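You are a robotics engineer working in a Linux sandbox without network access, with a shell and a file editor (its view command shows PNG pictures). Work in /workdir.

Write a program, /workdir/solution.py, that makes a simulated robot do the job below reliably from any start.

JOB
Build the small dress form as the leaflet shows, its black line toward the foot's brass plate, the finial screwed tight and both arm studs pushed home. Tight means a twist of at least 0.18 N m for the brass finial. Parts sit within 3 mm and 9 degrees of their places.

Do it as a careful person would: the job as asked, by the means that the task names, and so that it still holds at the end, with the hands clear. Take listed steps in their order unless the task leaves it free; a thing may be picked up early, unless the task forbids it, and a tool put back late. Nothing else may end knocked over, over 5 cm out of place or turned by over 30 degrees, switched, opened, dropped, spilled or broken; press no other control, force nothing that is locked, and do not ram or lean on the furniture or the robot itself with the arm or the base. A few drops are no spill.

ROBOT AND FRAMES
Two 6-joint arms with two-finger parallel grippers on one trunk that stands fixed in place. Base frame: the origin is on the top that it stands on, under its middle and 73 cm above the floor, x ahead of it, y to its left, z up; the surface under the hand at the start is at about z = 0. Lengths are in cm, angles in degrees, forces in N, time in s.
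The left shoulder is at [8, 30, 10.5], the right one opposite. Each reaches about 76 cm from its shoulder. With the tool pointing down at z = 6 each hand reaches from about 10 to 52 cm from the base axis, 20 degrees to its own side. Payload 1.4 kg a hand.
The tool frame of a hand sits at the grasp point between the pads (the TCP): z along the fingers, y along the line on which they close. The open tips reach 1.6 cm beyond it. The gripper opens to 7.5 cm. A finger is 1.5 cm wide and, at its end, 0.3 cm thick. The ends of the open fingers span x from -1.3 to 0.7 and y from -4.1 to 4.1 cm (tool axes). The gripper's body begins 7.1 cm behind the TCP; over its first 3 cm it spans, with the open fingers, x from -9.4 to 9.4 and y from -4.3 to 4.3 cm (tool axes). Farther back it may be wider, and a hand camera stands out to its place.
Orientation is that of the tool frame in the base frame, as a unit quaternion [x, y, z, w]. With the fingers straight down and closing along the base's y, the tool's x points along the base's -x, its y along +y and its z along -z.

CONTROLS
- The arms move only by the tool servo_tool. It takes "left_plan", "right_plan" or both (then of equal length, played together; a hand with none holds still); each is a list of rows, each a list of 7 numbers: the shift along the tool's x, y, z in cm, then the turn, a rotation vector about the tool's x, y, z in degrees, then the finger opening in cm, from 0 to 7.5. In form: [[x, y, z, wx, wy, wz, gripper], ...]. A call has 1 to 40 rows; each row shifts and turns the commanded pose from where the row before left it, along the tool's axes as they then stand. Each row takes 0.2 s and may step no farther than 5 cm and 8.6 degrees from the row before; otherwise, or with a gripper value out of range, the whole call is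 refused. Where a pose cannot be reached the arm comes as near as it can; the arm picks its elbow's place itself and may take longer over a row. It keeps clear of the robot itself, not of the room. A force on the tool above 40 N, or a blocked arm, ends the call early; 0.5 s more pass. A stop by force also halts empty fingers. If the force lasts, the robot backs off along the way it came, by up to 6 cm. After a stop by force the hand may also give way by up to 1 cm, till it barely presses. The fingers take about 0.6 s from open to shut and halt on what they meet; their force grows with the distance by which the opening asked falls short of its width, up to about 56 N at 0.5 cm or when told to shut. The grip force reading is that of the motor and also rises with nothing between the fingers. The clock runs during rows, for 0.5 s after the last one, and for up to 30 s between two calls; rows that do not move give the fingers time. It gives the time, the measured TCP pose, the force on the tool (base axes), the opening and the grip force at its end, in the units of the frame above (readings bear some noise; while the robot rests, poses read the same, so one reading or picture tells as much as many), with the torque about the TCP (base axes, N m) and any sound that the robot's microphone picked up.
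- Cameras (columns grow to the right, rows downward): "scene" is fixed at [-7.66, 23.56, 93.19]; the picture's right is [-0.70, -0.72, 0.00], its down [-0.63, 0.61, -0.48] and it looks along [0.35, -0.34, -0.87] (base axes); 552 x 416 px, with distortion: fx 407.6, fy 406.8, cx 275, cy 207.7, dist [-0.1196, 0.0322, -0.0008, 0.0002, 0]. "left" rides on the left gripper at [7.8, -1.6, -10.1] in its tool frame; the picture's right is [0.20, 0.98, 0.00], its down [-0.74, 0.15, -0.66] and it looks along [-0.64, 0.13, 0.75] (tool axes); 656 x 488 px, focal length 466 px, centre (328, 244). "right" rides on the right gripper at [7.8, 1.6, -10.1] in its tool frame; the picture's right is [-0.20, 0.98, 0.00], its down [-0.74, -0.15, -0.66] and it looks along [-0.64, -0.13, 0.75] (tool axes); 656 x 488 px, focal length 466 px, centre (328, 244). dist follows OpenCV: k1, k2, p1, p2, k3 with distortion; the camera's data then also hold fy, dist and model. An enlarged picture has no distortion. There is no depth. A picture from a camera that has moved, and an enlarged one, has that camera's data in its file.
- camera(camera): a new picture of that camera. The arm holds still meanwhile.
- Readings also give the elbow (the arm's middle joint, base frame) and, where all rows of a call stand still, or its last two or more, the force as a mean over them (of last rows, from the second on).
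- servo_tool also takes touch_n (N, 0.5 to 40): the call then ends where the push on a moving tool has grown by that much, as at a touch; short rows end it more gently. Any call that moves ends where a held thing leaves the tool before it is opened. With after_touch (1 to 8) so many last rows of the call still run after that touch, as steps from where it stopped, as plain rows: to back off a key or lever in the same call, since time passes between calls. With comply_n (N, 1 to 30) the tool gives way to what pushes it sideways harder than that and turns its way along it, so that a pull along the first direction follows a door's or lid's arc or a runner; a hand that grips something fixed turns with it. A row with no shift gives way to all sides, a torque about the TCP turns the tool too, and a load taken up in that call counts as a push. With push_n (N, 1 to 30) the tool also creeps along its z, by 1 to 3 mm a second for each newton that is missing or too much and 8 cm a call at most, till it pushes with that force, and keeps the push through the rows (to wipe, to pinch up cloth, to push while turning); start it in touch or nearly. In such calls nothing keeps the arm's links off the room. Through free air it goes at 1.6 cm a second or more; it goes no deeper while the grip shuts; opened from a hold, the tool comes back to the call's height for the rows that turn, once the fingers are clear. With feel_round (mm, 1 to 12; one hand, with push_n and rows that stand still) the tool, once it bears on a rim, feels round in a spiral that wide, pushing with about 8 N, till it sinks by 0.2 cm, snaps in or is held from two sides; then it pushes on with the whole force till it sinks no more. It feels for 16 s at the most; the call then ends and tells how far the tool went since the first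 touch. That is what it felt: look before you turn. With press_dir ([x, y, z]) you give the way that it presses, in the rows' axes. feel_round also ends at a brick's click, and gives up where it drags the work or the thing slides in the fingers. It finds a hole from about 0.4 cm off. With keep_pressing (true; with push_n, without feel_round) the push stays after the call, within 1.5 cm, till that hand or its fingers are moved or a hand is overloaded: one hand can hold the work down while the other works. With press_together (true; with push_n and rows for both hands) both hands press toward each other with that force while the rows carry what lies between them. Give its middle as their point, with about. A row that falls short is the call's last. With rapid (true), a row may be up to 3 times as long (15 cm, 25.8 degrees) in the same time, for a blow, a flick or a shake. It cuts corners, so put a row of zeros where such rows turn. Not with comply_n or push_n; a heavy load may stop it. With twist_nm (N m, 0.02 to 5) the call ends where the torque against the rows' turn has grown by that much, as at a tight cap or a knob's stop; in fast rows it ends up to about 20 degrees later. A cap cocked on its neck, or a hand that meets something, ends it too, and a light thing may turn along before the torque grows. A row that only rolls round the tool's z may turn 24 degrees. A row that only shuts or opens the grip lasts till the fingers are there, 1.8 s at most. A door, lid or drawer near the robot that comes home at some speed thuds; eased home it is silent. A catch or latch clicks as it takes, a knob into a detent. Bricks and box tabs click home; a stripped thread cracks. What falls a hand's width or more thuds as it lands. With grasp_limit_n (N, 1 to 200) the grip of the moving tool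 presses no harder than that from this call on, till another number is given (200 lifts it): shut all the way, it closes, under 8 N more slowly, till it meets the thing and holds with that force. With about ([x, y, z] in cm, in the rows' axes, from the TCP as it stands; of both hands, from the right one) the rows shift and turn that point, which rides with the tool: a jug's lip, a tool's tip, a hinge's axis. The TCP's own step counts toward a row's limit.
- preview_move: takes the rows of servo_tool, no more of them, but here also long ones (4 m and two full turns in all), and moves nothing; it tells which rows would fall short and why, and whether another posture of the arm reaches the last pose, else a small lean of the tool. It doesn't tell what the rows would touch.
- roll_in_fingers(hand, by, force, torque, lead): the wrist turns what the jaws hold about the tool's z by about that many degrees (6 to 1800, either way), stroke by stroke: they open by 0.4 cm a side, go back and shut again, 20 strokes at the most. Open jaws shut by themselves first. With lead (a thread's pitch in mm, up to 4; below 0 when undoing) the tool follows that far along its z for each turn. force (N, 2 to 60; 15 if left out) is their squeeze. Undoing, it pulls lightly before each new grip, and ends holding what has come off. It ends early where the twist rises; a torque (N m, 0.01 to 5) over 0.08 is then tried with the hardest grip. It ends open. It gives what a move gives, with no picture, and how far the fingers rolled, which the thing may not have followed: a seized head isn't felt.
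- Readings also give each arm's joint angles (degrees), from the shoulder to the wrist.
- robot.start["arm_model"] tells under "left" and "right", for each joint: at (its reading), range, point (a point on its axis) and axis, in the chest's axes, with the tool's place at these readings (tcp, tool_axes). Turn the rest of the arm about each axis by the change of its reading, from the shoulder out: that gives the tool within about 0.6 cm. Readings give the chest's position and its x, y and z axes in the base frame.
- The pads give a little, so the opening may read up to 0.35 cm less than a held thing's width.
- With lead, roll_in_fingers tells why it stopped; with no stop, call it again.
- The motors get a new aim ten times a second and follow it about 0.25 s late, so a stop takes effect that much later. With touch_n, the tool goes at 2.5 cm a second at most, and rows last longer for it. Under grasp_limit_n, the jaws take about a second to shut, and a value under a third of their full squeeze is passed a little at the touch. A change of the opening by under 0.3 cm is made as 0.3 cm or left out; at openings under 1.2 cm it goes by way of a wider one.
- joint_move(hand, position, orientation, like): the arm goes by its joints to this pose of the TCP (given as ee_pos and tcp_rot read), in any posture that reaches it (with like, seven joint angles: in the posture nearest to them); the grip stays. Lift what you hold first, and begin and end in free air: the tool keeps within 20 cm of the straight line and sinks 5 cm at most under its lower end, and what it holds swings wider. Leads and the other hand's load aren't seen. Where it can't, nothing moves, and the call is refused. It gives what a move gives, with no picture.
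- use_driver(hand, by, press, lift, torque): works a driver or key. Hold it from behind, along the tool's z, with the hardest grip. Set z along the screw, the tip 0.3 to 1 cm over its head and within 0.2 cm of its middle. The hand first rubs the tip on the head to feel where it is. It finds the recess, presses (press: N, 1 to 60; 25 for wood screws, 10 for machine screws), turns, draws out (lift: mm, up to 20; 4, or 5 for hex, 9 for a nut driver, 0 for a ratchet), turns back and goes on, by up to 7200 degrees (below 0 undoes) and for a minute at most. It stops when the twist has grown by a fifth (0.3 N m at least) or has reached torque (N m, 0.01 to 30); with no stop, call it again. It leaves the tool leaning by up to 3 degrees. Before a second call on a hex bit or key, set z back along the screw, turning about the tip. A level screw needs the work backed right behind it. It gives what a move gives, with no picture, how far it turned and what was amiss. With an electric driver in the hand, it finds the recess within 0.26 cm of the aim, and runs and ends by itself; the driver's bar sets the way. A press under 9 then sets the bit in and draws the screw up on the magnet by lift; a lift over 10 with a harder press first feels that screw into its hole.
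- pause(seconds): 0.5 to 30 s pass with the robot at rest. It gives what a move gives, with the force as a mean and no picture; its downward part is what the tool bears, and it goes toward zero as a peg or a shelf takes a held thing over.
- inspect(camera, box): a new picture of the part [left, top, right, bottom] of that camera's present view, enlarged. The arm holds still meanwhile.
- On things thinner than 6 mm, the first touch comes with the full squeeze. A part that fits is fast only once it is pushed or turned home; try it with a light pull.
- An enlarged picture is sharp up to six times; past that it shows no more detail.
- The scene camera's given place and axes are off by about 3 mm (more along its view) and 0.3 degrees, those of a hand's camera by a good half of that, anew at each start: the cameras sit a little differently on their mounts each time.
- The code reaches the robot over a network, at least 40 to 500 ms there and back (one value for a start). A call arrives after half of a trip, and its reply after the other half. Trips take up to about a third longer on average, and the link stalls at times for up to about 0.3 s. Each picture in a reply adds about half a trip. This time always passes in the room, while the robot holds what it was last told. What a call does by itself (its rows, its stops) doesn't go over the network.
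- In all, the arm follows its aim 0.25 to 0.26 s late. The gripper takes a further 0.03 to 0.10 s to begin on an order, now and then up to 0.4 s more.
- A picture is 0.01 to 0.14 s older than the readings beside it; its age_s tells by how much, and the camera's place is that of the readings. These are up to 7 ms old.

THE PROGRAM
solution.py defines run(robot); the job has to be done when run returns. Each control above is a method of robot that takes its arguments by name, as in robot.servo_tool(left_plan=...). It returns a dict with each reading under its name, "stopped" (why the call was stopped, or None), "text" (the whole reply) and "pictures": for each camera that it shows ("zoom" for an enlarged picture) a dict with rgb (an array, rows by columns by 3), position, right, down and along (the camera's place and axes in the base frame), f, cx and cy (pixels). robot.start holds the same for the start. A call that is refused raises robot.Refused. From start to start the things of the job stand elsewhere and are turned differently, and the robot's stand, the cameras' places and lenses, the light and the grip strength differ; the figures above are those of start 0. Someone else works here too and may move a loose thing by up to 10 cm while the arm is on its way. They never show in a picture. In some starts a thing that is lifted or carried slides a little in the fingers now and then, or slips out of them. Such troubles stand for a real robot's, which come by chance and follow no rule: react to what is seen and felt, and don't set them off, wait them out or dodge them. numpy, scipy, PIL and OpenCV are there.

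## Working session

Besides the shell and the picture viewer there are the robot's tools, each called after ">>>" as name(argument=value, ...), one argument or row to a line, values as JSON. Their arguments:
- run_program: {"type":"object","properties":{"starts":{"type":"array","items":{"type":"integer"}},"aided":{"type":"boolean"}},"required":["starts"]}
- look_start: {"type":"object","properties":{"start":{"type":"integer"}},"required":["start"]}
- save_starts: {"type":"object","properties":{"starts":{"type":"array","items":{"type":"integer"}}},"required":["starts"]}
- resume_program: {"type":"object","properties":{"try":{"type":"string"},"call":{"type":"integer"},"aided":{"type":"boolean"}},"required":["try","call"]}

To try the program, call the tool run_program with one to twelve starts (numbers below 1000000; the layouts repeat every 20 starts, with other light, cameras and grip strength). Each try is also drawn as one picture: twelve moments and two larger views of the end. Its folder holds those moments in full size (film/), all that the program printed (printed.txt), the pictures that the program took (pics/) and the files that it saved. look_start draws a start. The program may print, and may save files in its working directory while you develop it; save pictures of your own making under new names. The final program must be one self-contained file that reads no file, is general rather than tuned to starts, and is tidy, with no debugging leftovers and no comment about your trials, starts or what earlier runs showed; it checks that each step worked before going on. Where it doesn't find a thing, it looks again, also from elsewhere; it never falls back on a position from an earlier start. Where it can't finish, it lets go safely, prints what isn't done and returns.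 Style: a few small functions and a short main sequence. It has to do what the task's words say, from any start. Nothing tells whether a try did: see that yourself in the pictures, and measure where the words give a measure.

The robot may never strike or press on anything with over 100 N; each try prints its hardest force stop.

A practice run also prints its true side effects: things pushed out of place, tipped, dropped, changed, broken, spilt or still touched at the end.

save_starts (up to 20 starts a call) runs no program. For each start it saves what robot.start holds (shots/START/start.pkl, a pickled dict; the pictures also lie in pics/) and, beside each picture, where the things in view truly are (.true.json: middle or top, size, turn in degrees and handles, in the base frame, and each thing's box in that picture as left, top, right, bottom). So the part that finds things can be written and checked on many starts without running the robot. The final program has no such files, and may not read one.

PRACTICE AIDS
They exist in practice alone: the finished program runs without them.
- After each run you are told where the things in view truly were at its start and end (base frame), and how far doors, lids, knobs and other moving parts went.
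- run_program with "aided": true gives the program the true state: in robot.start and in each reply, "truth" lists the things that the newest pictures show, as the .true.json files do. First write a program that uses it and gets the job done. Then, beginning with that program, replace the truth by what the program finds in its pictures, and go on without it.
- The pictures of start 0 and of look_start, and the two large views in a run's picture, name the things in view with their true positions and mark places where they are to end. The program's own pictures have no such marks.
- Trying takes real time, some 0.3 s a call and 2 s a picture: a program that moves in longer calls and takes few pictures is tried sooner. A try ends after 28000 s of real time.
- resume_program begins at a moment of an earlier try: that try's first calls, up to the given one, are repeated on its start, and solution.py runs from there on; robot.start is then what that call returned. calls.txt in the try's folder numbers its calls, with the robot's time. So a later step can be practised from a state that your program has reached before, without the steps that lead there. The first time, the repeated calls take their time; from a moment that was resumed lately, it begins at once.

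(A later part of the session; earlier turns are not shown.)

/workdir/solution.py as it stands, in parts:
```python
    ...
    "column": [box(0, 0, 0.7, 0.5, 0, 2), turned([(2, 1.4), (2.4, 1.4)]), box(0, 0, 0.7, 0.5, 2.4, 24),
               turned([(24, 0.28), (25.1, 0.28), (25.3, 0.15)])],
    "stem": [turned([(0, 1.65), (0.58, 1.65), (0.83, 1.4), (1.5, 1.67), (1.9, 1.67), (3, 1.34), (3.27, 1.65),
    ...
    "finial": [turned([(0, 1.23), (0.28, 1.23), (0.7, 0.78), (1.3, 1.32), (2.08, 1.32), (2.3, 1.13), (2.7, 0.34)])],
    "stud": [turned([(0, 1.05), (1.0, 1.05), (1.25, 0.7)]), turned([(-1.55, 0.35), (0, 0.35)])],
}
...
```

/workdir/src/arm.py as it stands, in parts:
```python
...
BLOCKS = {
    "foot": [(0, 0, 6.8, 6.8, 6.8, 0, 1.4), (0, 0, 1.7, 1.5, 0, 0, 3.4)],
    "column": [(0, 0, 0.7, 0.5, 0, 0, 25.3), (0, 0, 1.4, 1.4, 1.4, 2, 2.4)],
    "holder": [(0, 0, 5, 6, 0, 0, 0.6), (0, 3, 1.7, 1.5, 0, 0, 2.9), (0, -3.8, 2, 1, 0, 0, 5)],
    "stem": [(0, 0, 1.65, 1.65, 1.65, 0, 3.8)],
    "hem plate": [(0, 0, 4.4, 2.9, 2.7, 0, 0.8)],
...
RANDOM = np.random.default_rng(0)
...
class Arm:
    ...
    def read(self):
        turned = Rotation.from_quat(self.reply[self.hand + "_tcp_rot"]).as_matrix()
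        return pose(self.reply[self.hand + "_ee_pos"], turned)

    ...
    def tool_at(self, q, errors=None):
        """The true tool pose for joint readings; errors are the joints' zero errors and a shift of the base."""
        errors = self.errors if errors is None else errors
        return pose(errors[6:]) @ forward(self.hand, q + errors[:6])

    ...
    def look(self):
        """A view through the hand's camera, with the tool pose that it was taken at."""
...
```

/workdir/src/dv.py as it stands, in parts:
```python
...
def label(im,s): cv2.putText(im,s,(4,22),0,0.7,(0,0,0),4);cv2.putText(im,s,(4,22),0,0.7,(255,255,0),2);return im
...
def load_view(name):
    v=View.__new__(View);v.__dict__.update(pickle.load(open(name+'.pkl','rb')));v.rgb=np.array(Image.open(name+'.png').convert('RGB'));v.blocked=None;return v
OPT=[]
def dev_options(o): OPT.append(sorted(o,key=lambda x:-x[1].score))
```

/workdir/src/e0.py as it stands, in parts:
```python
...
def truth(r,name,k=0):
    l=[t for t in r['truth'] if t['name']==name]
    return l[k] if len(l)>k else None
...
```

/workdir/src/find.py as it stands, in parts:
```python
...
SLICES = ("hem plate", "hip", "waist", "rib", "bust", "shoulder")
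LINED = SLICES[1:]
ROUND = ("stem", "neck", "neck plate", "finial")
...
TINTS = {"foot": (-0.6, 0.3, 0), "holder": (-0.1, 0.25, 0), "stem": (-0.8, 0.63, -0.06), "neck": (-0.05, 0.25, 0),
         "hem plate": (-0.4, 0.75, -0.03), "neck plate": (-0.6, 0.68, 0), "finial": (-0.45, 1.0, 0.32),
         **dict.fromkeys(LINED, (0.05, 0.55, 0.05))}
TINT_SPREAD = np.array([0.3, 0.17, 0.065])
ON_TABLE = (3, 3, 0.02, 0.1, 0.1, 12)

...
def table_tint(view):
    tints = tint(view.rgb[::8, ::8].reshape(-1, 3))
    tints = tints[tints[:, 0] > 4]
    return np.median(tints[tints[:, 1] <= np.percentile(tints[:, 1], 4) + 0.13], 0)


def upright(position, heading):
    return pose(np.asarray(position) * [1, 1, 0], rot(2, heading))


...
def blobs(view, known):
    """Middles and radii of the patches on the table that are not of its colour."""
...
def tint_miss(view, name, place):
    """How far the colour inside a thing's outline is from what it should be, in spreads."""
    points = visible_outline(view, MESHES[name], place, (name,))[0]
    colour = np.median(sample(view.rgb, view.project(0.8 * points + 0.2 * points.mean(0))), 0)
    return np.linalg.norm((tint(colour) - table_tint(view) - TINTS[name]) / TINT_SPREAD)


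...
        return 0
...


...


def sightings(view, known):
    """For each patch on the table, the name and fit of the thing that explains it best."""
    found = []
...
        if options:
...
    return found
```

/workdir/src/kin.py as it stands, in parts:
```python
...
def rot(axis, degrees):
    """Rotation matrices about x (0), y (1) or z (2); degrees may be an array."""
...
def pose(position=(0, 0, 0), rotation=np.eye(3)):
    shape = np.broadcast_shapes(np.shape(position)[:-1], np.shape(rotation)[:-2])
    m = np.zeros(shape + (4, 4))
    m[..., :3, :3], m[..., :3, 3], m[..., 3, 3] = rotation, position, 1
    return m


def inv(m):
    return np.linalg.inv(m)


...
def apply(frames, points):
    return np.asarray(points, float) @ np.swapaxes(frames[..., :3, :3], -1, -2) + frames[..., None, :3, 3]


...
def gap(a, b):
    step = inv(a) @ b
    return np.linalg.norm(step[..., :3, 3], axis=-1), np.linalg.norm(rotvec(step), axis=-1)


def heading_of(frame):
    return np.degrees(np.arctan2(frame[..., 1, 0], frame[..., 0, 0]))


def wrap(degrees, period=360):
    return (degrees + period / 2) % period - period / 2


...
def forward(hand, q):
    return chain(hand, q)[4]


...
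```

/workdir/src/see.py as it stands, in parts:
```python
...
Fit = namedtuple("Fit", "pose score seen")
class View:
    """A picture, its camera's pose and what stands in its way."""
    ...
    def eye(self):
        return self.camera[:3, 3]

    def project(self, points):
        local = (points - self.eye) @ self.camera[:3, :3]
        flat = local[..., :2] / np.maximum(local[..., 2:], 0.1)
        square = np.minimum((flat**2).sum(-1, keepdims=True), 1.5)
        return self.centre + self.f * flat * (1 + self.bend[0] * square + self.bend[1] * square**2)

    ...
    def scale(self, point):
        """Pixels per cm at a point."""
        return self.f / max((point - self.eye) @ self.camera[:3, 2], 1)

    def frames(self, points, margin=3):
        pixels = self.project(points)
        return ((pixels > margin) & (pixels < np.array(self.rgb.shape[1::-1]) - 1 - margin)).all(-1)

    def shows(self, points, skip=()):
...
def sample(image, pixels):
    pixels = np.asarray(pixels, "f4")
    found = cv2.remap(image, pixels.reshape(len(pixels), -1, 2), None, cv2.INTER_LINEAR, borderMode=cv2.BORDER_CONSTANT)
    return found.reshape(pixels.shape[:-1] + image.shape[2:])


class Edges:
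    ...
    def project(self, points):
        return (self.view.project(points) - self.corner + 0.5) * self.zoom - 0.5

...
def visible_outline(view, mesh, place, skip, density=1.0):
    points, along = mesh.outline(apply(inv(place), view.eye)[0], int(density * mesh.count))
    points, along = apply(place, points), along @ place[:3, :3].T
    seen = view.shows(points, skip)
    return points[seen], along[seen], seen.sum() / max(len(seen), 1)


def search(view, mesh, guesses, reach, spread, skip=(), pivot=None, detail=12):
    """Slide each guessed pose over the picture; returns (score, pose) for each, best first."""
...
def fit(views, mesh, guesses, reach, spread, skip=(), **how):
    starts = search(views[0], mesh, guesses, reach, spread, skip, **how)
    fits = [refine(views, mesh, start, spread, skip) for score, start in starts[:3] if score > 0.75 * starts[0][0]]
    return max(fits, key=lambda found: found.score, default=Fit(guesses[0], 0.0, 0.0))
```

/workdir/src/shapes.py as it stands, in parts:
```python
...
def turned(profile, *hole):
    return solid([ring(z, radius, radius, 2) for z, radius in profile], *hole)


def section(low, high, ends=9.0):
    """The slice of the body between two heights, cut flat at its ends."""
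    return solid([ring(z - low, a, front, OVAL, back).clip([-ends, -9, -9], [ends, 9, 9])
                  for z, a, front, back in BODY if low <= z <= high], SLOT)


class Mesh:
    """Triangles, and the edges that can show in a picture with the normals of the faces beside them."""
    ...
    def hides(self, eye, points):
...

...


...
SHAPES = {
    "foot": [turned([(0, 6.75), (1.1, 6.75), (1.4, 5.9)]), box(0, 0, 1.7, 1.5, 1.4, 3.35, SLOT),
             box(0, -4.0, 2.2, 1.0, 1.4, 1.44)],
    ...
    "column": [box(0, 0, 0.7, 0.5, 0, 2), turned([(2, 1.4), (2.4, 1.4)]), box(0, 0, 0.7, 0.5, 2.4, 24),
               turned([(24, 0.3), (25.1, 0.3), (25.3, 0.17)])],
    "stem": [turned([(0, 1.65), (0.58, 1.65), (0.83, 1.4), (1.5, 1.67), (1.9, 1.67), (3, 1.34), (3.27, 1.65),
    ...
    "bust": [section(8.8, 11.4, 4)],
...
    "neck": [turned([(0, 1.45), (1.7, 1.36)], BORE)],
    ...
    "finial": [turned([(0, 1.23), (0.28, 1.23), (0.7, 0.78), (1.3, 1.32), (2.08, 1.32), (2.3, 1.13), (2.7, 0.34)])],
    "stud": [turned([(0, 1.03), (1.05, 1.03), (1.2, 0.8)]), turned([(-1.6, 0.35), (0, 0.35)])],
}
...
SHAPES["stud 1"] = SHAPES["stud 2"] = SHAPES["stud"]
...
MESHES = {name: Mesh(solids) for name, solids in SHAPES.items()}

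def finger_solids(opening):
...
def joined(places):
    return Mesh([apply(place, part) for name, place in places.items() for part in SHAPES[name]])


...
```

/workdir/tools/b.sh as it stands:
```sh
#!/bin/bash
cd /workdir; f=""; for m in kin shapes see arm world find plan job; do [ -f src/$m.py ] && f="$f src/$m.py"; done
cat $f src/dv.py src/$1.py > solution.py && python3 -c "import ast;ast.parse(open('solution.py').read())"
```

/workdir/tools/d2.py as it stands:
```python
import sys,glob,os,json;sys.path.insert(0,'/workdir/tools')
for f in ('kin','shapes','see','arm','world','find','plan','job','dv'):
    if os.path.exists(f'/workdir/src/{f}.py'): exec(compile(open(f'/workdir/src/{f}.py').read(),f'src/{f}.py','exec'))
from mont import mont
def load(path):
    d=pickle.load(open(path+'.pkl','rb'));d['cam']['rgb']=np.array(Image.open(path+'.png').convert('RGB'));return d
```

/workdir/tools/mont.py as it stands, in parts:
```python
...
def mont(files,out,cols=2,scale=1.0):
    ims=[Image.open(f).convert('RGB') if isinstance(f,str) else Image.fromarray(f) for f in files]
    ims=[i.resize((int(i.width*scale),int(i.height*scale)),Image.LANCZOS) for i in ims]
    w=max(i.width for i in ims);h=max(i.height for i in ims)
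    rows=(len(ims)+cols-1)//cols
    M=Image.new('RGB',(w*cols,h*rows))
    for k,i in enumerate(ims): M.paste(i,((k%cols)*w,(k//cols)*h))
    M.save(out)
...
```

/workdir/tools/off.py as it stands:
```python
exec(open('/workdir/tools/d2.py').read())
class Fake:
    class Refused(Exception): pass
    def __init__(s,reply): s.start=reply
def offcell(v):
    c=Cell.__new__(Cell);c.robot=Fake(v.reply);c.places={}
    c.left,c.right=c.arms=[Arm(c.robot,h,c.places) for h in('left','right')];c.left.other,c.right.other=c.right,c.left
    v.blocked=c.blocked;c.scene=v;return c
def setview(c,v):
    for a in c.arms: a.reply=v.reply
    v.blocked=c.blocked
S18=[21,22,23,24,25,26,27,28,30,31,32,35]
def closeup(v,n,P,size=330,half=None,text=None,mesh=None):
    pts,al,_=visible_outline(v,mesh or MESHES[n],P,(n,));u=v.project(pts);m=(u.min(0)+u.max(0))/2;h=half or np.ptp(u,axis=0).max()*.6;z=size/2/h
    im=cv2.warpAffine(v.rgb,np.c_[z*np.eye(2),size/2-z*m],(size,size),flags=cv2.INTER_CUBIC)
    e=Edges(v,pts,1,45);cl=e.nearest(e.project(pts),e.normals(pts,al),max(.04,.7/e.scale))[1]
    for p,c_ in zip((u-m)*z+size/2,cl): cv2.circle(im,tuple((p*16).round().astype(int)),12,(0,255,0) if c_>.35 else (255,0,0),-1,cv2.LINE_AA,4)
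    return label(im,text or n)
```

View /workdir/v/m.png

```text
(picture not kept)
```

```bash
cd /workdir && python3 - <<'E'
s=open('src/shapes.py').read()
s=s.replace('''SHAPES = {
    "foot"''','''def sideways(heading, out, y, z, droop=0):
    return pose([0, y, 0], rot(2, heading)) @ pose([out, 0, z], rot(1, 90 + droop))


# Where things sit: the stud holes in the shoulder, the parts in the holder and the parts on the foot.
STUD_HOLES = [sideways(heading, 4, 0, 1.28) for heading in (0, 180)]
RACKED = {"column": pose([0, 3, 0.85]), "stud 1": sideways(0, 2.05, -3.8, 3.97, 3),
          "stud 2": sideways(180, 2.05, -3.8, 3.97, 3)}
SEATS = {"column": 1.4, "stem": 3.8, "hem plate": 7.6, "hip": 8.4, "waist": 12.0, "rib": 15.2, "bust": 17.2,
         "shoulder": 19.8, "neck": 23.2, "neck plate": 24.9, "finial": 25.7}
SHAPES = {
    "foot"''')
s=s.replace('"shoulder": [section(11.4, 14.8, 4)],','"shoulder": [section(11.4, 14.8, 4), *(apply(hole, turned([(0, 0.4), (0.01, 0.4)])) for hole in STUD_HOLES)],')
s=s.replace('turned([(24, 0.28), (25.1, 0.28), (25.3, 0.15)])','turned([(24, 0.3), (25.1, 0.3), (25.3, 0.17)])')
s=s.replace('[turned([(0, 1.05), (1.0, 1.05), (1.25, 0.7)]), turned([(-1.55, 0.35), (0, 0.35)])]','[turned([(0, 1.03), (1.05, 1.03), (1.2, 0.8)]), turned([(-1.6, 0.35), (0, 0.35)])]')
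s=s.replace('''MESHES = {name''','''SHAPES["full holder"] = SHAPES["holder"] + [apply(at, part) for name, at in RACKED.items() for part in SHAPES[name]]
MESHES = {name''')
open('src/shapes.py','w').write(s)
s=open('src/find.py').read()
a=s.index('def sightings')
s=s[:a]+'''def line_vote(view, name, place):
    """1 if the black line shows where this pose has it, -1 if that side is bare, 0 if it cannot be seen."""
    front = SHAPES[name][0][:-2, 36]
    heights = np.linspace(0.25, front[-1, 2] - 0.25, 20)
    line = np.c_[0 * heights, np.interp(heights, front[:, 2], front[:, 1]), heights]
    sight = apply(inv(place), view.eye) - line
    normals = np.cross([1, 0, 0], np.gradient(line, axis=0))
    facing = (normals * sight).sum(1) / np.linalg.norm(normals, axis=1) / np.linalg.norm(sight, axis=1)
    line = line[(facing * view.scale(place[:3, 3]) > 4.5) & (facing > 0.2) & view.shows(apply(place, line), (name,))
                & ~MESHES[name].hides(sight[0] + line[0], line)]
    if len(line) < 7:
        return 0
    across = np.linspace(-0.8, 0.8, 33)
    band = apply(place, line[:, None] + np.c_[across, 0.05 * across**2, 0 * across])
    profile = sample(view.rgb, view.project(band)).mean((0, 2))
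    dip = (1 - profile[7:-7] / (np.minimum(profile[:-14], profile[14:]) + 1)).max()
    dev_options([(dip, Fit(0, len(line), 0))])  #dev
    return int(dip > 0.18) - int(dip < 0.06)


def identify(view, name, middle):
    """The best fit of a thing that stands near a point, turned any way."""
    mesh = MESHES["full holder" if name == "holder" else name]
    guesses = upright(middle, [0] if name in ROUND else np.arange(0, 360, 12))
    starts = search(view, mesh, guesses, 1.5 + 0.6 * BLOCKS[name][0][3], ON_TABLE, (name,), detail=8)
    turns = pose(rotation=rot(2, [0] if name in ROUND else [-4, 0, 4]))
    guesses = [place @ by for _, place in starts[:3] for by in turns] or guesses
    found = fit([view], mesh, guesses, 0.7, ON_TABLE, (name,))
    if found.score < 0.3 or found.seen < 0.5:
        return found._replace(score=0.0)
    return found._replace(score=found.score - 0.1 * max(tint_miss(view, name, found.pose) - 2, 0))


def sightings(view, known):
    """For each patch on the table, the name and fit of the thing that explains it best."""
    found = []
    for middle, radius in blobs(view, known):
        options = {name: identify(view, name, middle) for name in TINTS
                   if 0.35 * BLOCKS[name][0][3] < radius < BLOCKS[name][0][3] + 2}
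        if "stem" in options and options["stem"].score > 0.48:
            del options["neck plate"]  # The stem's top looks the same.
        if options:
            found.append(max(options.items(), key=lambda option: option[1].score))
            dev_options(options.items())  #dev
    return found
'''
open('src/find.py','w').write(s)
E
cat > /tmp/a.py <<'E'
exec(open('tools/off.py').read())
for s in map(int,sys.argv[1:]):
    got=set()
    for k in (0,1):
        v=load_view(f'runs/018_start{s}/m{k}');c=offcell(v);T=load_view(f'runs/018_start{s}/m1').truth
        if 'leaflet' in T: c.places['leaflet']=T['leaflet']
        t=time.time();OPT.clear();F=sightings(v,c.places);o=[];L=[]
        for (n,f),op in list(zip(F,OPT)):
            d=np.linalg.norm(T[n][:2,3]-f.pose[:2,3]) if n in T else 99
            a=0 if n in ROUND or n not in T else wrap(heading_of(T[n])-heading_of(f.pose),180 if n=='hem plate' else 360)
            ok=d<2 and abs(a)<8;sec=op[1][1].score if len(op)>1 else 0
            if ok: got.add(n)
            if not ok and f.score>.38: o.append(f'WRONG {n} {f.score:.2f} s{f.seen:.1f} d{d:.0f} a{a:.0f} {f.pose[:2,3].round()}')
            elif ok and(f.score<.52 or f.score-sec<.08): o.append(f'{n} {f.score:.2f}/{sec:.2f} s{f.seen:.1f}')
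            if ok and n in LINED:
                r=[]
                for P in(f.pose,fit([v],MESHES[n],[f.pose@pose(rotation=rot(2,180))],.7,ON_TABLE).pose):
                    OPT.clear();line_vote(v,n,P);r.append(f'{OPT[0][0][0]*100:.0f}' if OPT else '_')
                L.append(n[0]+'/'.join(r))
        print(s,k,len(F),f'{time.time()-t:.0f}s',*L,'|','; '.join(o))
    print('   missing',set(TINTS)-got)
E
export OMP_NUM_THREADS=1 OPENBLAS_NUM_THREADS=1; timeout 550 python3 -u /tmp/a.py 21 22 23 24 25 26 > /tmp/o1 2>&1 & timeout 550 python3 -u /tmp/a.py 27 28 30 31 32 35 > /tmp/o2 2>&1; wait; cat /tmp/o1 /tmp/o2
```

```text
21 0 12 15s b74/_ r_/_ w_/_ | holder 0.48/0.00 s1.0; finial 0.42/0.00 s1.0
21 1 13 17s h_/1 b75/_ s63/_ r_/_ w_/_ | holder 0.47/0.00 s1.0; finial 0.40/0.00 s1.0
   missing set()
22 0 11 16s h_/1 b_/2 r_/_ w_/1 s84/_ | 
22 1 12 15s h_/1 b_/2 r_/_ s83/_ | 
   missing set()
23 0 13 15s r_/_ | 
23 1 13 18s s70/_ h_/_ w74/_ r_/_ | holder 0.51/0.00 s1.0
   missing {'bust'}
24 0 32 21s h_/2 w86/_ b84/_ r_/_ s_/2 | foot 0.37/0.00 s1.0; holder 0.36/0.00 s1.0; finial 0.49/0.00 s1.0
24 1 12 8s h_/1 s_/2 | 
   missing {'neck plate'}
25 0 17 21s h61/_ r_/3 w_/2 s65/1 b65/_ | holder 0.47/0.00 s1.0; neck plate 0.49/0.00 s1.0; finial 0.41/0.00 s1.0
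25 1 16 20s h61/_ b62/_ r_/3 w_/1 s64/0 | holder 0.46/0.00 s1.0; finial 0.45/0.00 s1.0
   missing set()
26 0 15 18s b65/_ s_/1 r80/_ w_/-1 | foot 0.51/0.00 s1.0
26 1 17 21s h_/1 b65/_ s_/1 r83/_ | foot 0.51/0.00 s1.0; holder 0.42/0.00 s0.7
   missing {'finial'}
27 0 15 19s b60/_ h59/_ r69/_ s59/_ | foot 0.47/0.00 s1.0; holder 0.51/0.00 s0.6; shoulder 0.61/0.55 s1.0; stem 0.50/0.00 s1.0; WRONG stem 0.49 s0.7 d44 a0 [ 24. -14.]
27 1 20 21s b61/_ s57/_ r72/_ | holder 0.41/0.00 s1.0; foot 0.43/0.00 s0.7; shoulder 0.61/0.54 s1.0; WRONG stem 0.50 s0.7 d44 a0 [ 24. -14.]
   missing {'neck plate', 'hem plate', 'waist'}
28 0 17 14s b80/_ r_/_ h_/-3 | holder 0.46/0.00 s0.8
28 1 18 18s w_/0 b79/_ s_/1 r_/_ | holder 0.48/0.00 s1.0
   missing {'finial'}
30 0 11 16s b63/_ s64/_ r_/_ h74/_ | holder 0.48/0.00 s0.8
30 1 9 12s h75/_ s64/_ r_/_ | holder 0.00/0.00 s0.2
   missing {'waist', 'finial'}
31 0 12 17s b79/_ h_/_ w60/_ s_/2 r_/_ | holder 0.40/0.00 s1.0; finial 0.50/0.00 s1.0
31 1 12 18s b81/_ h_/_ w60/_ s_/1 r_/_ | holder 0.40/0.00 s1.0; finial 0.50/0.00 s1.0
   missing set()
32 0 14 20s h60/_ b64/_ s68/_ w42/_ r_/_ | holder 0.50/0.00 s1.0; finial 0.45/0.00 s1.0
32 1 16 24s b64/_ r_/_ s68/_ w42/_ | holder 0.51/0.00 s1.0; finial 0.43/0.00 s1.0
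   missing set()
35 0 12 16s r_/2 b_/3 w50/_ s_/_ s_/_ | 
35 1 11 17s h77/_ r_/2 w46/_ s_/1 | holder 0.51/0.00 s1.0
   missing set()
```

```bash
cd /workdir && cat > /tmp/b.py <<'E'
exec(open('tools/off.py').read())
ims=[]
for s,k in ((27,0),(27,1),(30,0),(23,1),(24,0),(28,1)):
    v=load_view(f'runs/018_start{s}/m{k}');c=offcell(v);c.places['leaflet']=load_view(f'runs/018_start{s}/m1').truth['leaflet']
    im=v.rgb.copy()
    g=np.moveaxis(np.mgrid[-6:76:1,-80:80:1,1:2],0,-1).reshape(-1,3)*1.;g=g[v.frames(g)&~v.shows(g)]
    for u in v.project(g): cv2.circle(im,tuple(u.astype(int)),3,(0,255,255),-1)
    for p,r in blobs(v,c.places): cv2.circle(im,tuple(v.project(p).astype(int)),int(r*v.scale(p)),(255,0,0),5)
    ims.append(label(cv2.resize(im,None,fx=.21,fy=.21,interpolation=cv2.INTER_AREA),f'{s} {table_tint(v)}'))
mont(ims,'v/m.png',3)
E
python3 /tmp/b.py
```

```text
(no output)
```

View /workdir/v/m.png

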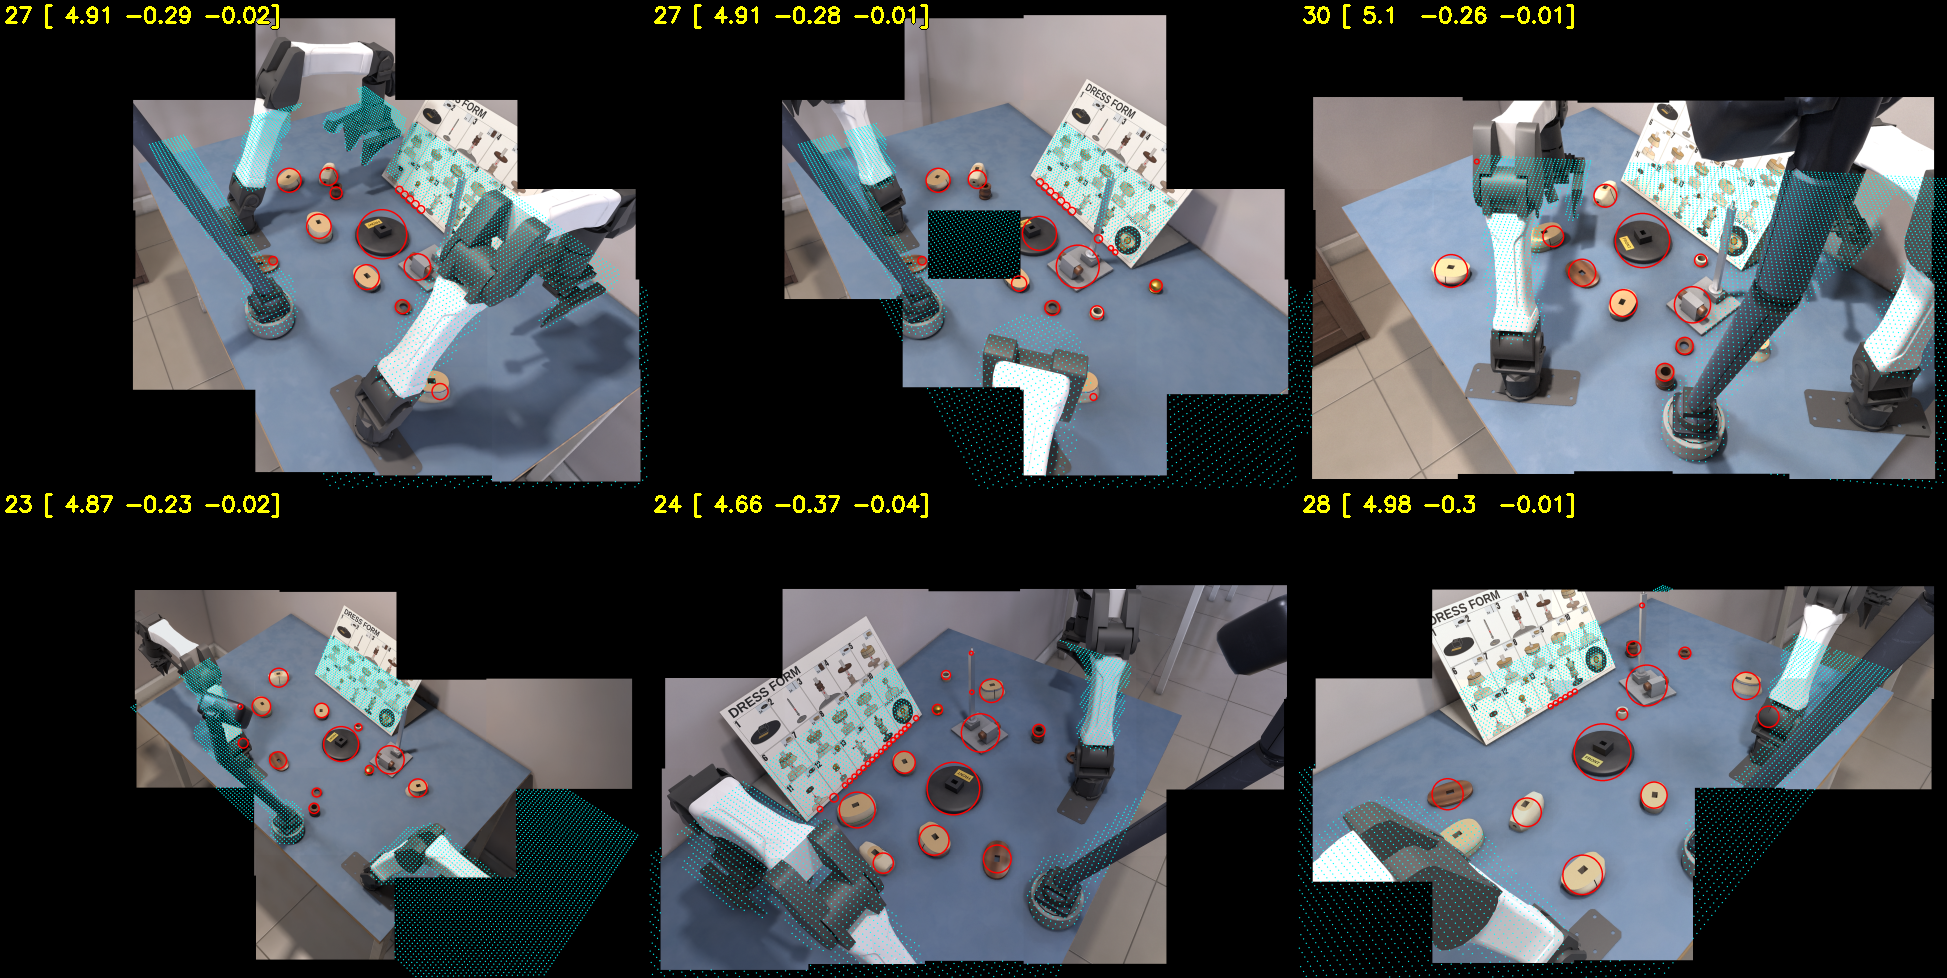

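```bash
cd /workdir
python3 - <<'E'
s=open('src/find.py').read()
s=s.replace('''        if "stem" in options and options["stem"].score > 0.48:
            del options["neck plate"]  # The stem's top looks the same.
''','')
s=s.replace('''    return found._replace(score=found.score - 0.1 * max(tint_miss(view, name, found.pose) - 2, 0))''','''    miss = max(tint_miss(view, name, found.pose) - 2, 0)
    return found._replace(score=found.score + 0.1 * ((name in DIM_EDGED) - miss + found.seen - 1))''')
s=s.replace('''ON_TABLE = ''','''DIM_EDGED = ("foot", "holder", "stem", "finial")
ON_TABLE = ''')
open('src/find.py','w').write(s)
E
cat > src/calib.py <<'E'


# ---------------------------------------------------------------- calibration

ERROR_SPREAD = np.array([0.7, 0.7, 0.9, 2.5, 2.5, 2.5, 1.2, 0.8, 0.25])


def calibrate_mount(arm, views):
    """Where the camera really sits on the hand, from the open fingers in its pictures."""
    views = [copy(view) for view in views]
    for view in views:
        view.camera, view.blocked = arm.given_mount, lambda eye, points, skip: points[:, 2] < -5
    guesses = pose(np.outer([0, -0.3, 0.3, -0.6, 0.6], arm.given_mount[:3, 2]))
    fingers = fit(views, Mesh(finger_solids(arm.width)), guesses, 0.7, (0.25, 0.25, 0.25, 0.02, 0.02, 0.02))
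    dev_log("mount", arm.hand, fingers.score, fingers.pose[:3, 3])  #dev
    if fingers.score > 0.35:
        arm.mount = inv(fingers.pose) @ arm.given_mount


def sight_misses(errors, arm, sights):
    misses = [errors / ERROR_SPREAD]
    for q, points, seen in sights:
        expected = apply(inv(arm.tool_at(q, errors) @ arm.mount), points)
        miss = (expected - seen * expected[:, 2:] / seen[:, 2:])[:, :2] / (0.1 + 0.005 * seen[:, 2:])
        misses.append(miss.ravel() * np.sqrt(3 / len(points)))
    return np.concatenate(misses)


class Calibration:
    """Finds an arm's joint errors from hand pictures of the things at their known places."""

    def __init__(self, arm):
        self.arm, self.sights, self.doubt = arm, [], np.diag(ERROR_SPREAD**2)

    def add(self, view):
        arm = self.arm
        things = {name: place for name, place in arm.places.items() if name != "leaflet"}
        view.camera = arm.tool_at(view.q) @ arm.mount
        maybe = [arm.errors, *RANDOM.multivariate_normal(arm.errors, self.doubt, 10 if self.sights[1:] else 40)]
        guesses = [view.camera @ inv(arm.tool_at(view.q, errors) @ arm.mount) for errors in maybe]
        found = fit([view], joined(things), guesses, 3, (0.7, 0.7, 0.7, 2, 2, 2), tuple(things),
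                    pivot=view.eye, detail=6)
        dev_log("sight", arm.hand, found.score, found.seen)  #dev
        points = visible_outline(view, joined(things), found.pose, tuple(things), 0.1)[0]
        if found.score < 0.38 or len(points) < 10:
            return
        sights = self.sights + [(view.q, apply(inv(found.pose), points), apply(inv(view.camera), points))]
        solution = least_squares(sight_misses, arm.errors, args=(arm, sights))
        dev_log(" cost", solution.cost, solution.x)  #dev
        if solution.cost < 12 + 4 * len(sights):
            self.sights, arm.errors, self.doubt = sights, solution.x, inv(solution.jac.T @ solution.jac)
E
sed -i "s/'find','plan'/'find','calib','plan'/" tools/d2.py; sed -i "s/find plan/find calib plan/" tools/b.sh
cat >> src/dv.py <<'E'
def fmt(a): return f'{a:.2f}' if isinstance(a,(float,np.floating)) else str(a)
def dev_log(*a): print(*map(fmt,a))
E
python3 - <<'E'
exec(open('/workdir/tools/off.py').read())
d=load('/workdir/runs/016_start0/left03');print(d.keys(),d['r'].keys(),d['places'].keys(),d['read'])
E
cat src/x10.py
```

```text
dict_keys(['cam', 'r', 'read', 'places']) dict_keys(['stopped', 'text', 'taken', 'truth']) dict_keys(['foot', 'column', 'stem', 'hem plate', 'hip', 'waist', 'rib', 'bust', 'shoulder', 'neck', 'neck plate', 'finial', 'leaflet', 'holder']) [[ 0.62  0.74 -0.25 30.47]
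 [ 0.69 -0.67 -0.27 15.55]
 [-0.37 -0.01 -0.93 10.04]
 [ 0.    0.    0.    1.  ]]
def run(robot):
    places=truths(robot.start);L,R=arms(robot,places)
    for a in(L,R): a.anchor();rise(a);a.jaws(7.5)
    rest=lambda a:a.travel(a.tool_at(np.array([25 if a is L else -25,-50,120,10,0,0.])))
    for a in(L,R): rest(a)
    places.update(truths(robot.camera(camera='scene')))
    for a in (L,R):
        N=30000;az=RANDOM.uniform(-45,85,N)*(1 if a is R else -1);r=RANDOM.uniform(15,55,N)
        p=BASE[a.hand]*[1,1,0]+np.c_[r*np.cos(np.radians(az)),r*np.sin(np.radians(az)),RANDOM.uniform(8,30,N)]
        T=tool_pose(p,az+RANDOM.uniform(-110,110,N),RANDOM.uniform(-10,48,N));T=T[a.joints(T)[1]>6]
        P=np.array([v[:3,3] for k,v in places.items() if k not in('leaflet','column')]);x=apply(inv(T@mount0(a.hand)),P)
        n=((np.abs(x[...,0])<.6*x[...,2])&(x[...,1]>-.45*x[...,2])&(x[...,1]<.1*x[...,2])).sum(1);T=T[n>=3][:1500]
        T=T[a.fits(T,room=4)];Q=a.joints(T)[0];idx=[0]
        for k in range(33): idx.append(np.argmax(cdist(Q,Q[idx]).min(1)))
        q=a.joints(a.aim)[0];k=0
        while idx:
            i=min(idx,key=lambda i:np.abs(Q[i]-q).max());idx.remove(i);q=Q[i]
            try: a.travel(T[i])
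            except Trouble as e: print(e,q);continue
            r=snap(robot,f'{a.hand}{k:02}',a.hand,read=a.read,places=dict(places));k+=1
            for n,v in truths(r).items():
                if n in places and gap(v,places[n])[0]>.3: print('moved',n,v[:3,3])
                places[n]=v
        rest(a)
```

```bash
cd /workdir && cat >> tools/off.py <<'E'
def handviews(s,h):
    ds=[load(f[:-4]) for f in sorted(glob.glob(f'runs/016_start{s}/{h}??.pkl'))]
    rep={}
    for k in('left','right'):
        T=forward(k,np.array([25 if k=='left' else -25,-50,120,10,0,0.]));rep.update({k+'_ee_pos':T[:3,3],k+'_tcp_rot':Rotation.from_matrix(T[:3,:3]).as_quat(),k+'_grip_width':7.5})
    v=View(ds[0]['cam']);v.reply=rep;c=offcell(v);a=getattr(c,h);c.places.update(ds[0]['places']);V=[]
    for d in ds:
        T=d['read'];a.reply=dict(rep,**{h+'_ee_pos':T[:3,3],h+'_tcp_rot':Rotation.from_matrix(T[:3,:3]).as_quat()})
        c.robot.camera=lambda camera:dict(pictures={h:d['cam']});V.append(a.look())
    return c,a,V
E
cat > /tmp/b.py <<'E'
exec(open('tools/off.py').read())
h=sys.argv[1]
for s in(0,9,18):
    c,a,V=handviews(s,h);t=time.time()
    calibrate_mount(a,V[:1]);calibrate_mount(a,V[9:10]);calibrate_mount(a,V[::6]);K=Calibration(a)
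    for v in V[2::5]: K.add(v)
    print(s,h,len(K.sights),np.sqrt(np.diag(K.doubt)),f'{time.time()-t:.0f}s');pickle.dump((a.errors,a.mount),open(f'/tmp/cal{s}{h}','wb'))
E
export OMP_NUM_THREADS=1; timeout 500 python3 -u /tmp/b.py left > /tmp/o1 2>&1 & timeout 500 python3 -u /tmp/b.py right >/tmp/o2 2>&1; wait; cat /tmp/o1 /tmp/o2 | tr '\n' '~' | sed 's/~ cost/ cost/g' | tr '~' '\n'
```

```text
mount left 0.66 [-0.13 -0.25  0.04]
mount left 0.65 [-0.13 -0.25  0.05]
mount left 0.66 [-0.14 -0.24  0.07]
sight left 0.33 0.49
sight left 0.66 0.20 cost 0.55 [ 0.19 -0.03 -0.02 -0.16 -1.3  -1.88 -0.04  0.08 -0.  ]
sight left 0.67 0.33 cost 1.25 [ 0.02 -0.23 -0.24 -0.28 -2.17 -1.73 -0.49 -0.23  0.02]
sight left 0.64 0.29 cost 1.72 [-0.11 -0.27 -0.09 -0.48 -2.32 -1.87 -0.47 -0.29 -0.04]
sight left 0.58 0.19 cost 5.88 [-0.86  0.53 -0.35 -0.42 -2.65 -2.39 -0.37 -0.16  0.11]
sight left 0.58 0.49 cost 6.12 [-0.84  0.56 -0.39 -0.4  -2.56 -2.35 -0.34 -0.12  0.09]
sight left 0.56 0.24 cost 7.74 [-0.88  0.7  -0.39 -0.39 -2.54 -2.47 -0.3  -0.11  0.11]
0 left 6 [0.2  0.31 0.58 0.48 0.19 0.33 0.16 0.15 0.19] 8s
mount left 0.65 [-0.08 -0.02  0.08]
mount left 0.66 [-0.07 -0.02  0.07]
mount left 0.64 [-0.08 -0.01  0.09]
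sight left 0.22 0.36
sight left 0.27 0.43
sight left 0.56 0.24 cost 3.39 [-0.25 -0.35 -0.77 -2.81 -2.21  3.38 -0.84 -0.1   0.07]
sight left 0.61 0.22 cost 5.52 [-0.62  0.02 -0.81 -3.18 -3.08  3.35 -1.66 -0.27  0.07]
sight left 0.53 0.28 cost 7.09 [-1.07  0.09 -0.78 -3.09 -3.61  3.52 -1.67 -0.29  0.04]
sight left 0.53 0.32 cost 9.17 [-0.95  0.   -0.67 -3.34 -3.95  3.45 -1.85 -0.46 -0.02]
sight left 0.63 0.28 cost 10.57 [-0.69 -0.11 -0.76 -2.77 -4.02  3.9  -1.81 -0.89  0.  ]
9 left 5 [0.26 0.31 0.52 0.51 0.2  0.33 0.18 0.16 0.21] 7s
mount left 0.62 [-0.12 -0.1  -0.01]
mount left 0.61 [-0.07 -0.13 -0.13]
mount left 0.62 [-0.12 -0.11 -0.02]
sight left 0.46 0.45 cost 0.50 [ 0.23 -0.01 -0.02 -0.21 -0.67 -1.93 -0.04  0.03 -0.  ]
sight left 0.70 0.12 cost 1.44 [ 0.17  0.48  0.14 -0.58 -0.51 -1.79 -0.01  0.05 -0.02]
sight left 0.52 0.24 cost 2.88 [ 0.15  0.64 -0.08 -0.59 -0.73 -2.2  -0.2  -0.1   0.01]
sight left 0.70 0.26 cost 4.43 [-0.02  0.6  -0.11 -0.62 -0.71 -2.52 -0.11  0.01  0.01]
sight left 0.52 0.38 cost 7.11 [-0.05  0.57  0.02 -0.63 -0.92 -2.63 -0.2  -0.11  0.19]
sight left 0.58 0.22 cost 8.85 [-0.13  0.57  0.06 -0.69 -0.97 -2.69 -0.17 -0.13  0.21]
sight left 0.45 0.23 cost 9.69 [-0.14  0.51  0.05 -0.66 -0.98 -2.78 -0.17 -0.13  0.19]
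18 left 7 [0.21 0.34 0.53 0.46 0.18 0.33 0.14 0.11 0.2 ] 6s
mount right 0.67 [ 0.23 -0.03 -0.35]
mount right 0.69 [ 0.23 -0.03 -0.34]
mount right 0.67 [ 0.23 -0.03 -0.34]
sight right 0.60 0.12 cost 0.48 [-0.09  0.12  0.22  1.28  0.94 -0.7   0.3  -0.28 -0.01]
sight right 0.48 0.58 cost 2.30 [-0.16  0.08  0.39  2.06 -0.24 -1.53  1.08 -0.19  0.  ]
sight right 0.54 0.30 cost 2.73 [-0.21  0.01  0.44  2.12 -0.26 -1.36  1.09 -0.14 -0.  ]
sight right 0.52 0.23 cost 4.77 [-0.26  0.22  0.54  1.48 -0.29 -1.56  0.91  0.01  0.  ]
sight right 0.49 0.38 cost 5.29 [-0.29  0.23  0.55  1.37 -0.3  -1.45  0.84  0.04 -0.01]
sight right 0.59 0.26 cost 8.25 [-0.02  0.3   0.07  2.13 -0.25 -1.12  1.05 -0.08 -0.19]
sight right 0.50 0.43 cost 8.75 [-0.01  0.15  0.16  2.07 -0.2  -1.16  1.04 -0.08 -0.24]
0 right 7 [0.24 0.32 0.5  0.41 0.16 0.31 0.11 0.12 0.18] 7s
mount right 0.69 [ 0.3   0.14 -0.26]
mount right 0.70 [ 0.3   0.14 -0.25]
mount right 0.68 [ 0.3   0.14 -0.24]
sight right 0.48 0.38 cost 1.05 [-0.19  0.21  0.23  1.94  0.71  1.85  0.36  0.13  0.01]
sight right 0.58 0.25 cost 3.16 [-0.23  0.12  0.48  3.16  0.29  2.5   1.41 -0.13 -0.04]
sight right 0.63 0.22 cost 3.51 [-0.18  0.13  0.67  2.92  0.46  2.64  1.37 -0.17 -0.05]
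sight right 0.73 0.09 cost 4.08 [ 0.03  0.08  0.71  3.01  0.66  2.81  1.4  -0.12 -0.05]
sight right 0.61 0.26 cost 5.71 [-0.08  0.21  0.57  3.11  0.43  2.68  1.49 -0.13 -0.02]
sight right 0.55 0.42 cost 6.08 [ 0.01  0.19  0.54  3.27  0.44  2.83  1.58 -0.12 -0.01]
sight right 0.70 0.12 cost 7.02 [-0.03  0.07  0.65  3.2   0.41  2.83  1.59 -0.09 -0.04]
9 right 7 [0.2  0.3  0.47 0.45 0.21 0.35 0.11 0.1  0.2 ] 6s
mount right 0.62 [-0.19 -0.03  0.26]
mount right 0.60 [-0.21 -0.04  0.3 ]
mount right 0.62 [-0.2  -0.03  0.3 ]
sight right 0.64 0.09
sight right 0.52 0.51 cost 0.71 [-0.21 -0.18 -0.27 -1.29  0.38  1.48 -0.3  -0.    0.02]
sight right 0.63 0.12 cost 1.26 [-0.28 -0.22 -0.29 -1.55  0.33  1.72 -0.61 -0.07  0.01]
sight right 0.80 0.11 cost 2.26 [-0.21 -0.18 -0.05 -2.29  0.27  2.26 -0.87  0.1  -0.04]
sight right 0.59 0.20 cost 3.58 [-0.33 -0.07  0.21 -2.37 -0.06  2.11 -0.76 -0.05 -0.02]
sight right 0.49 0.20 cost 5.32 [-0.29  0.1   0.11 -2.41  0.03  2.12 -0.76  0.   -0.02]
sight right 0.66 0.10 cost 6.61 [-0.2   0.    0.29 -2.64  0.04  2.14 -0.77 -0.05  0.03]
18 right 6 [0.24 0.34 0.46 0.5  0.16 0.38 0.14 0.13 0.2 ] 6s
```

```bash
cd /workdir && sed -i 's/^ON_TABLE = .*/ON_TABLE = (3, 3, 0.2, 0.6, 0.6, 12)/' src/find.py && cat > /tmp/b.py <<'E'
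exec(open('tools/off.py').read())
h=sys.argv[1]
for s in(0,9,18):
    c,a,V=handviews(s,h);a.errors,a.mount=pickle.load(open(f'/tmp/cal{s}{h}','rb'));T=dict(c.places)
    for n in list(T):
        if n not in('leaflet','holder','column','foot'): del c.places[n]
    for v in V[1::6]:
        v.camera=a.tool_at(v.q)@a.mount;t=time.time()
        vis={n for n in SLICES+ROUND if n in T and visible_outline(v,MESHES[n],T[n],(n,))[2]>.9};o=[]
        for n,f in sightings(v,c.places):
            d=np.linalg.norm(T[n][:2,3]-f.pose[:2,3]) if n in T else 99
            an=0 if n in ROUND or n not in T else wrap(heading_of(T[n])-heading_of(f.pose),180 if n=='hem plate' else 360)
            ok=d<2.5 and abs(an)<10
            if ok and f.score>.5: vis.discard(n)
            if ok or f.score>.45: o.append(f'{n[:3]} {f.score:.2f}' if ok else f'WRONG {n} {f.score:.2f} s{f.seen:.1f} d{d:.0f} a{an:.0f} r{gap(v.camera,f.pose)[0]:.0f}')
        print(s,h[0],table_tint(v),f'z{v.eye[2]:.0f}',', '.join(o),'| MISS' if vis else '',*[f'{n} r{gap(v.camera,T[n])[0]:.0f}' for n in vis])
E
export OMP_NUM_THREADS=1; timeout 550 python3 -u /tmp/b.py left > /tmp/o1 2>&1 & timeout 550 python3 -u /tmp/b.py right >/tmp/o2 2>&1; wait; cat /tmp/o1 /tmp/o2
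```

```text
0 l [ 5.13 -0.13  0.01] z15 rib 0.78 
0 l [ 4.9  -0.14  0.01] z26 nec 0.75, hip 0.70, ste 0.77, ste 0.77, sho 0.77 
0 l [ 4.94 -0.13  0.01] z21 ste 0.82, sho 0.76 
0 l [ 4.72 -0.13  0.01] z11 hip 0.62, nec 0.66 | MISS stem r23
0 l [ 4.98 -0.13  0.01] z32 wai 0.74, wai 0.74, nec 0.81 
0 l [ 5.16 -0.13  0.01] z23 rib 0.83, nec 0.61, wai 0.74, hem 0.73, ste 0.79, wai 0.75, nec 0.71, ste 0.79, hip 0.68 
9 l [ 4.85 -0.25  0.  ] z16 hip 0.75, bus 0.75 
9 l [ 4.99 -0.25  0.  ] z25 WRONG waist 0.59 s0.6 d9 a3 r81, WRONG neck 0.54 s0.9 d4 a0 r56 | MISS waist r90 finial r83 neck r59
9 l [ 4.96 -0.25  0.  ] z15 sho 0.69, bus 0.72 | MISS hip r49
9 l [ 4.84 -0.25  0.  ] z11 bus 0.74, bus 0.74, WRONG hip 0.50 s0.8 d1 a41 r48 | MISS shoulder r38
9 l [ 4.94 -0.27  0.01] z14 hem 0.66, WRONG waist 0.59 s0.7 d2 a171 r85, WRONG waist 0.59 s0.7 d2 a-17 r85, nec 0.53, nec 0.53 
9 l [ 4.8  -0.25  0.  ] z14 WRONG rib 0.63 s0.8 d28 a129 r49, WRONG shoulder 0.60 s1.0 d0 a179 r36, WRONG hem plate 0.54 s0.5 d25 a-87 r65 | MISS shoulder r36 hip r44
18 l [ 4.81 -0.2  -0.02] z23 hip 0.75, sho 0.66, rib 0.79 
18 l [ 4.88 -0.23 -0.02] z19 wai 0.80, nec 0.75, nec 0.49 
18 l [ 4.86 -0.23 -0.02] z31 rib 0.74, nec 0.66, nec 0.66, fin 0.44 | MISS finial r78
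18 l [ 4.86 -0.24 -0.02] z21 fin 0.51, fin 0.51 
18 l [ 4.88 -0.21 -0.02] z12 rib 0.76, nec 0.64, nec 0.53, nec 0.64, fin 0.58, fin 0.58, fin 0.59, fin 0.58 
18 l [ 4.75 -0.24 -0.02] z21 nec 0.74, fin 0.58, rib 0.73 
0 r [ 4.86 -0.13  0.  ] z12 sho 0.63, ste 0.60, ste 0.61, ste 0.60, nec 0.76 | MISS hip r36
0 r [ 4.83 -0.14  0.  ] z22 hip 0.79, sho 0.65, rib 0.65, ste 0.58, ste 0.59, ste 0.56 
0 r [ 4.77 -0.15  0.  ] z24 wai 0.78, nec 0.66 
0 r [ 4.69 -0.15  0.  ] z21 rib 0.77, hem 0.71 
0 r [ 4.93 -0.13  0.  ] z19 WRONG hip 0.62 s1.0 d1 a-176 r53, bus 0.69, ste 0.65, sho 0.70, ste 0.63 | MISS hip r52
0 r [ 4.79 -0.14  0.  ] z13 wai 0.76, WRONG hem plate 0.64 s0.9 d64 a66 r50, nec 0.54, fin 0.51, nec 0.69 
9 r [ 4.81 -0.23  0.01] z24 nec 0.82, nec 0.83, fin 0.61, fin 0.61 
9 r [ 4.82 -0.21  0.01] z27 bus 0.81, sho 0.72 
9 r [ 4.87 -0.21  0.01] z23 sho 0.72, hip 0.77, bus 0.82 
9 r [ 4.87 -0.22  0.01] z20 sho 0.71, bus 0.74 
9 r [ 4.7  -0.24  0.01] z18 wai 0.73, nec 0.86, fin 0.61 
9 r [ 4.84 -0.23  0.01] z18 ste 0.75, ste 0.75, nec 0.66, fin 0.67 
18 r [ 5.09 -0.17 -0.01] z13 rib 0.80, sho 0.69, ste 0.72, WRONG rib 0.66 s1.0 d1 a178 r42 | MISS hip r68
18 r [ 5.05 -0.17 -0.01] z20 WRONG bust 0.72 s1.0 d1 a180 r73, WRONG shoulder 0.50 s0.9 d21 a-99 r83, hip 0.74, rib 0.79, hem 0.68, sho 0.69, ste 0.70, ste 0.70, WRONG rib 0.65 s1.0 d0 a-177 r50 | MISS bust r72
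18 r [ 5.02 -0.2  -0.01] z22 nec 0.71, nec 0.77, fin 0.53 
18 r [ 5.   -0.21 -0.01] z25 wai 0.78, ste 0.62, ste 0.62 
18 r [ 4.99 -0.2  -0.02] z19 rib 0.79, fin 0.61, fin 0.63 
18 r [ 5.11 -0.17 -0.01] z29 rib 0.77, hip 0.69, hem 0.62, WRONG bust 0.67 s0.5 d1 a178 r61, ste 0.58, sho 0.70 
```

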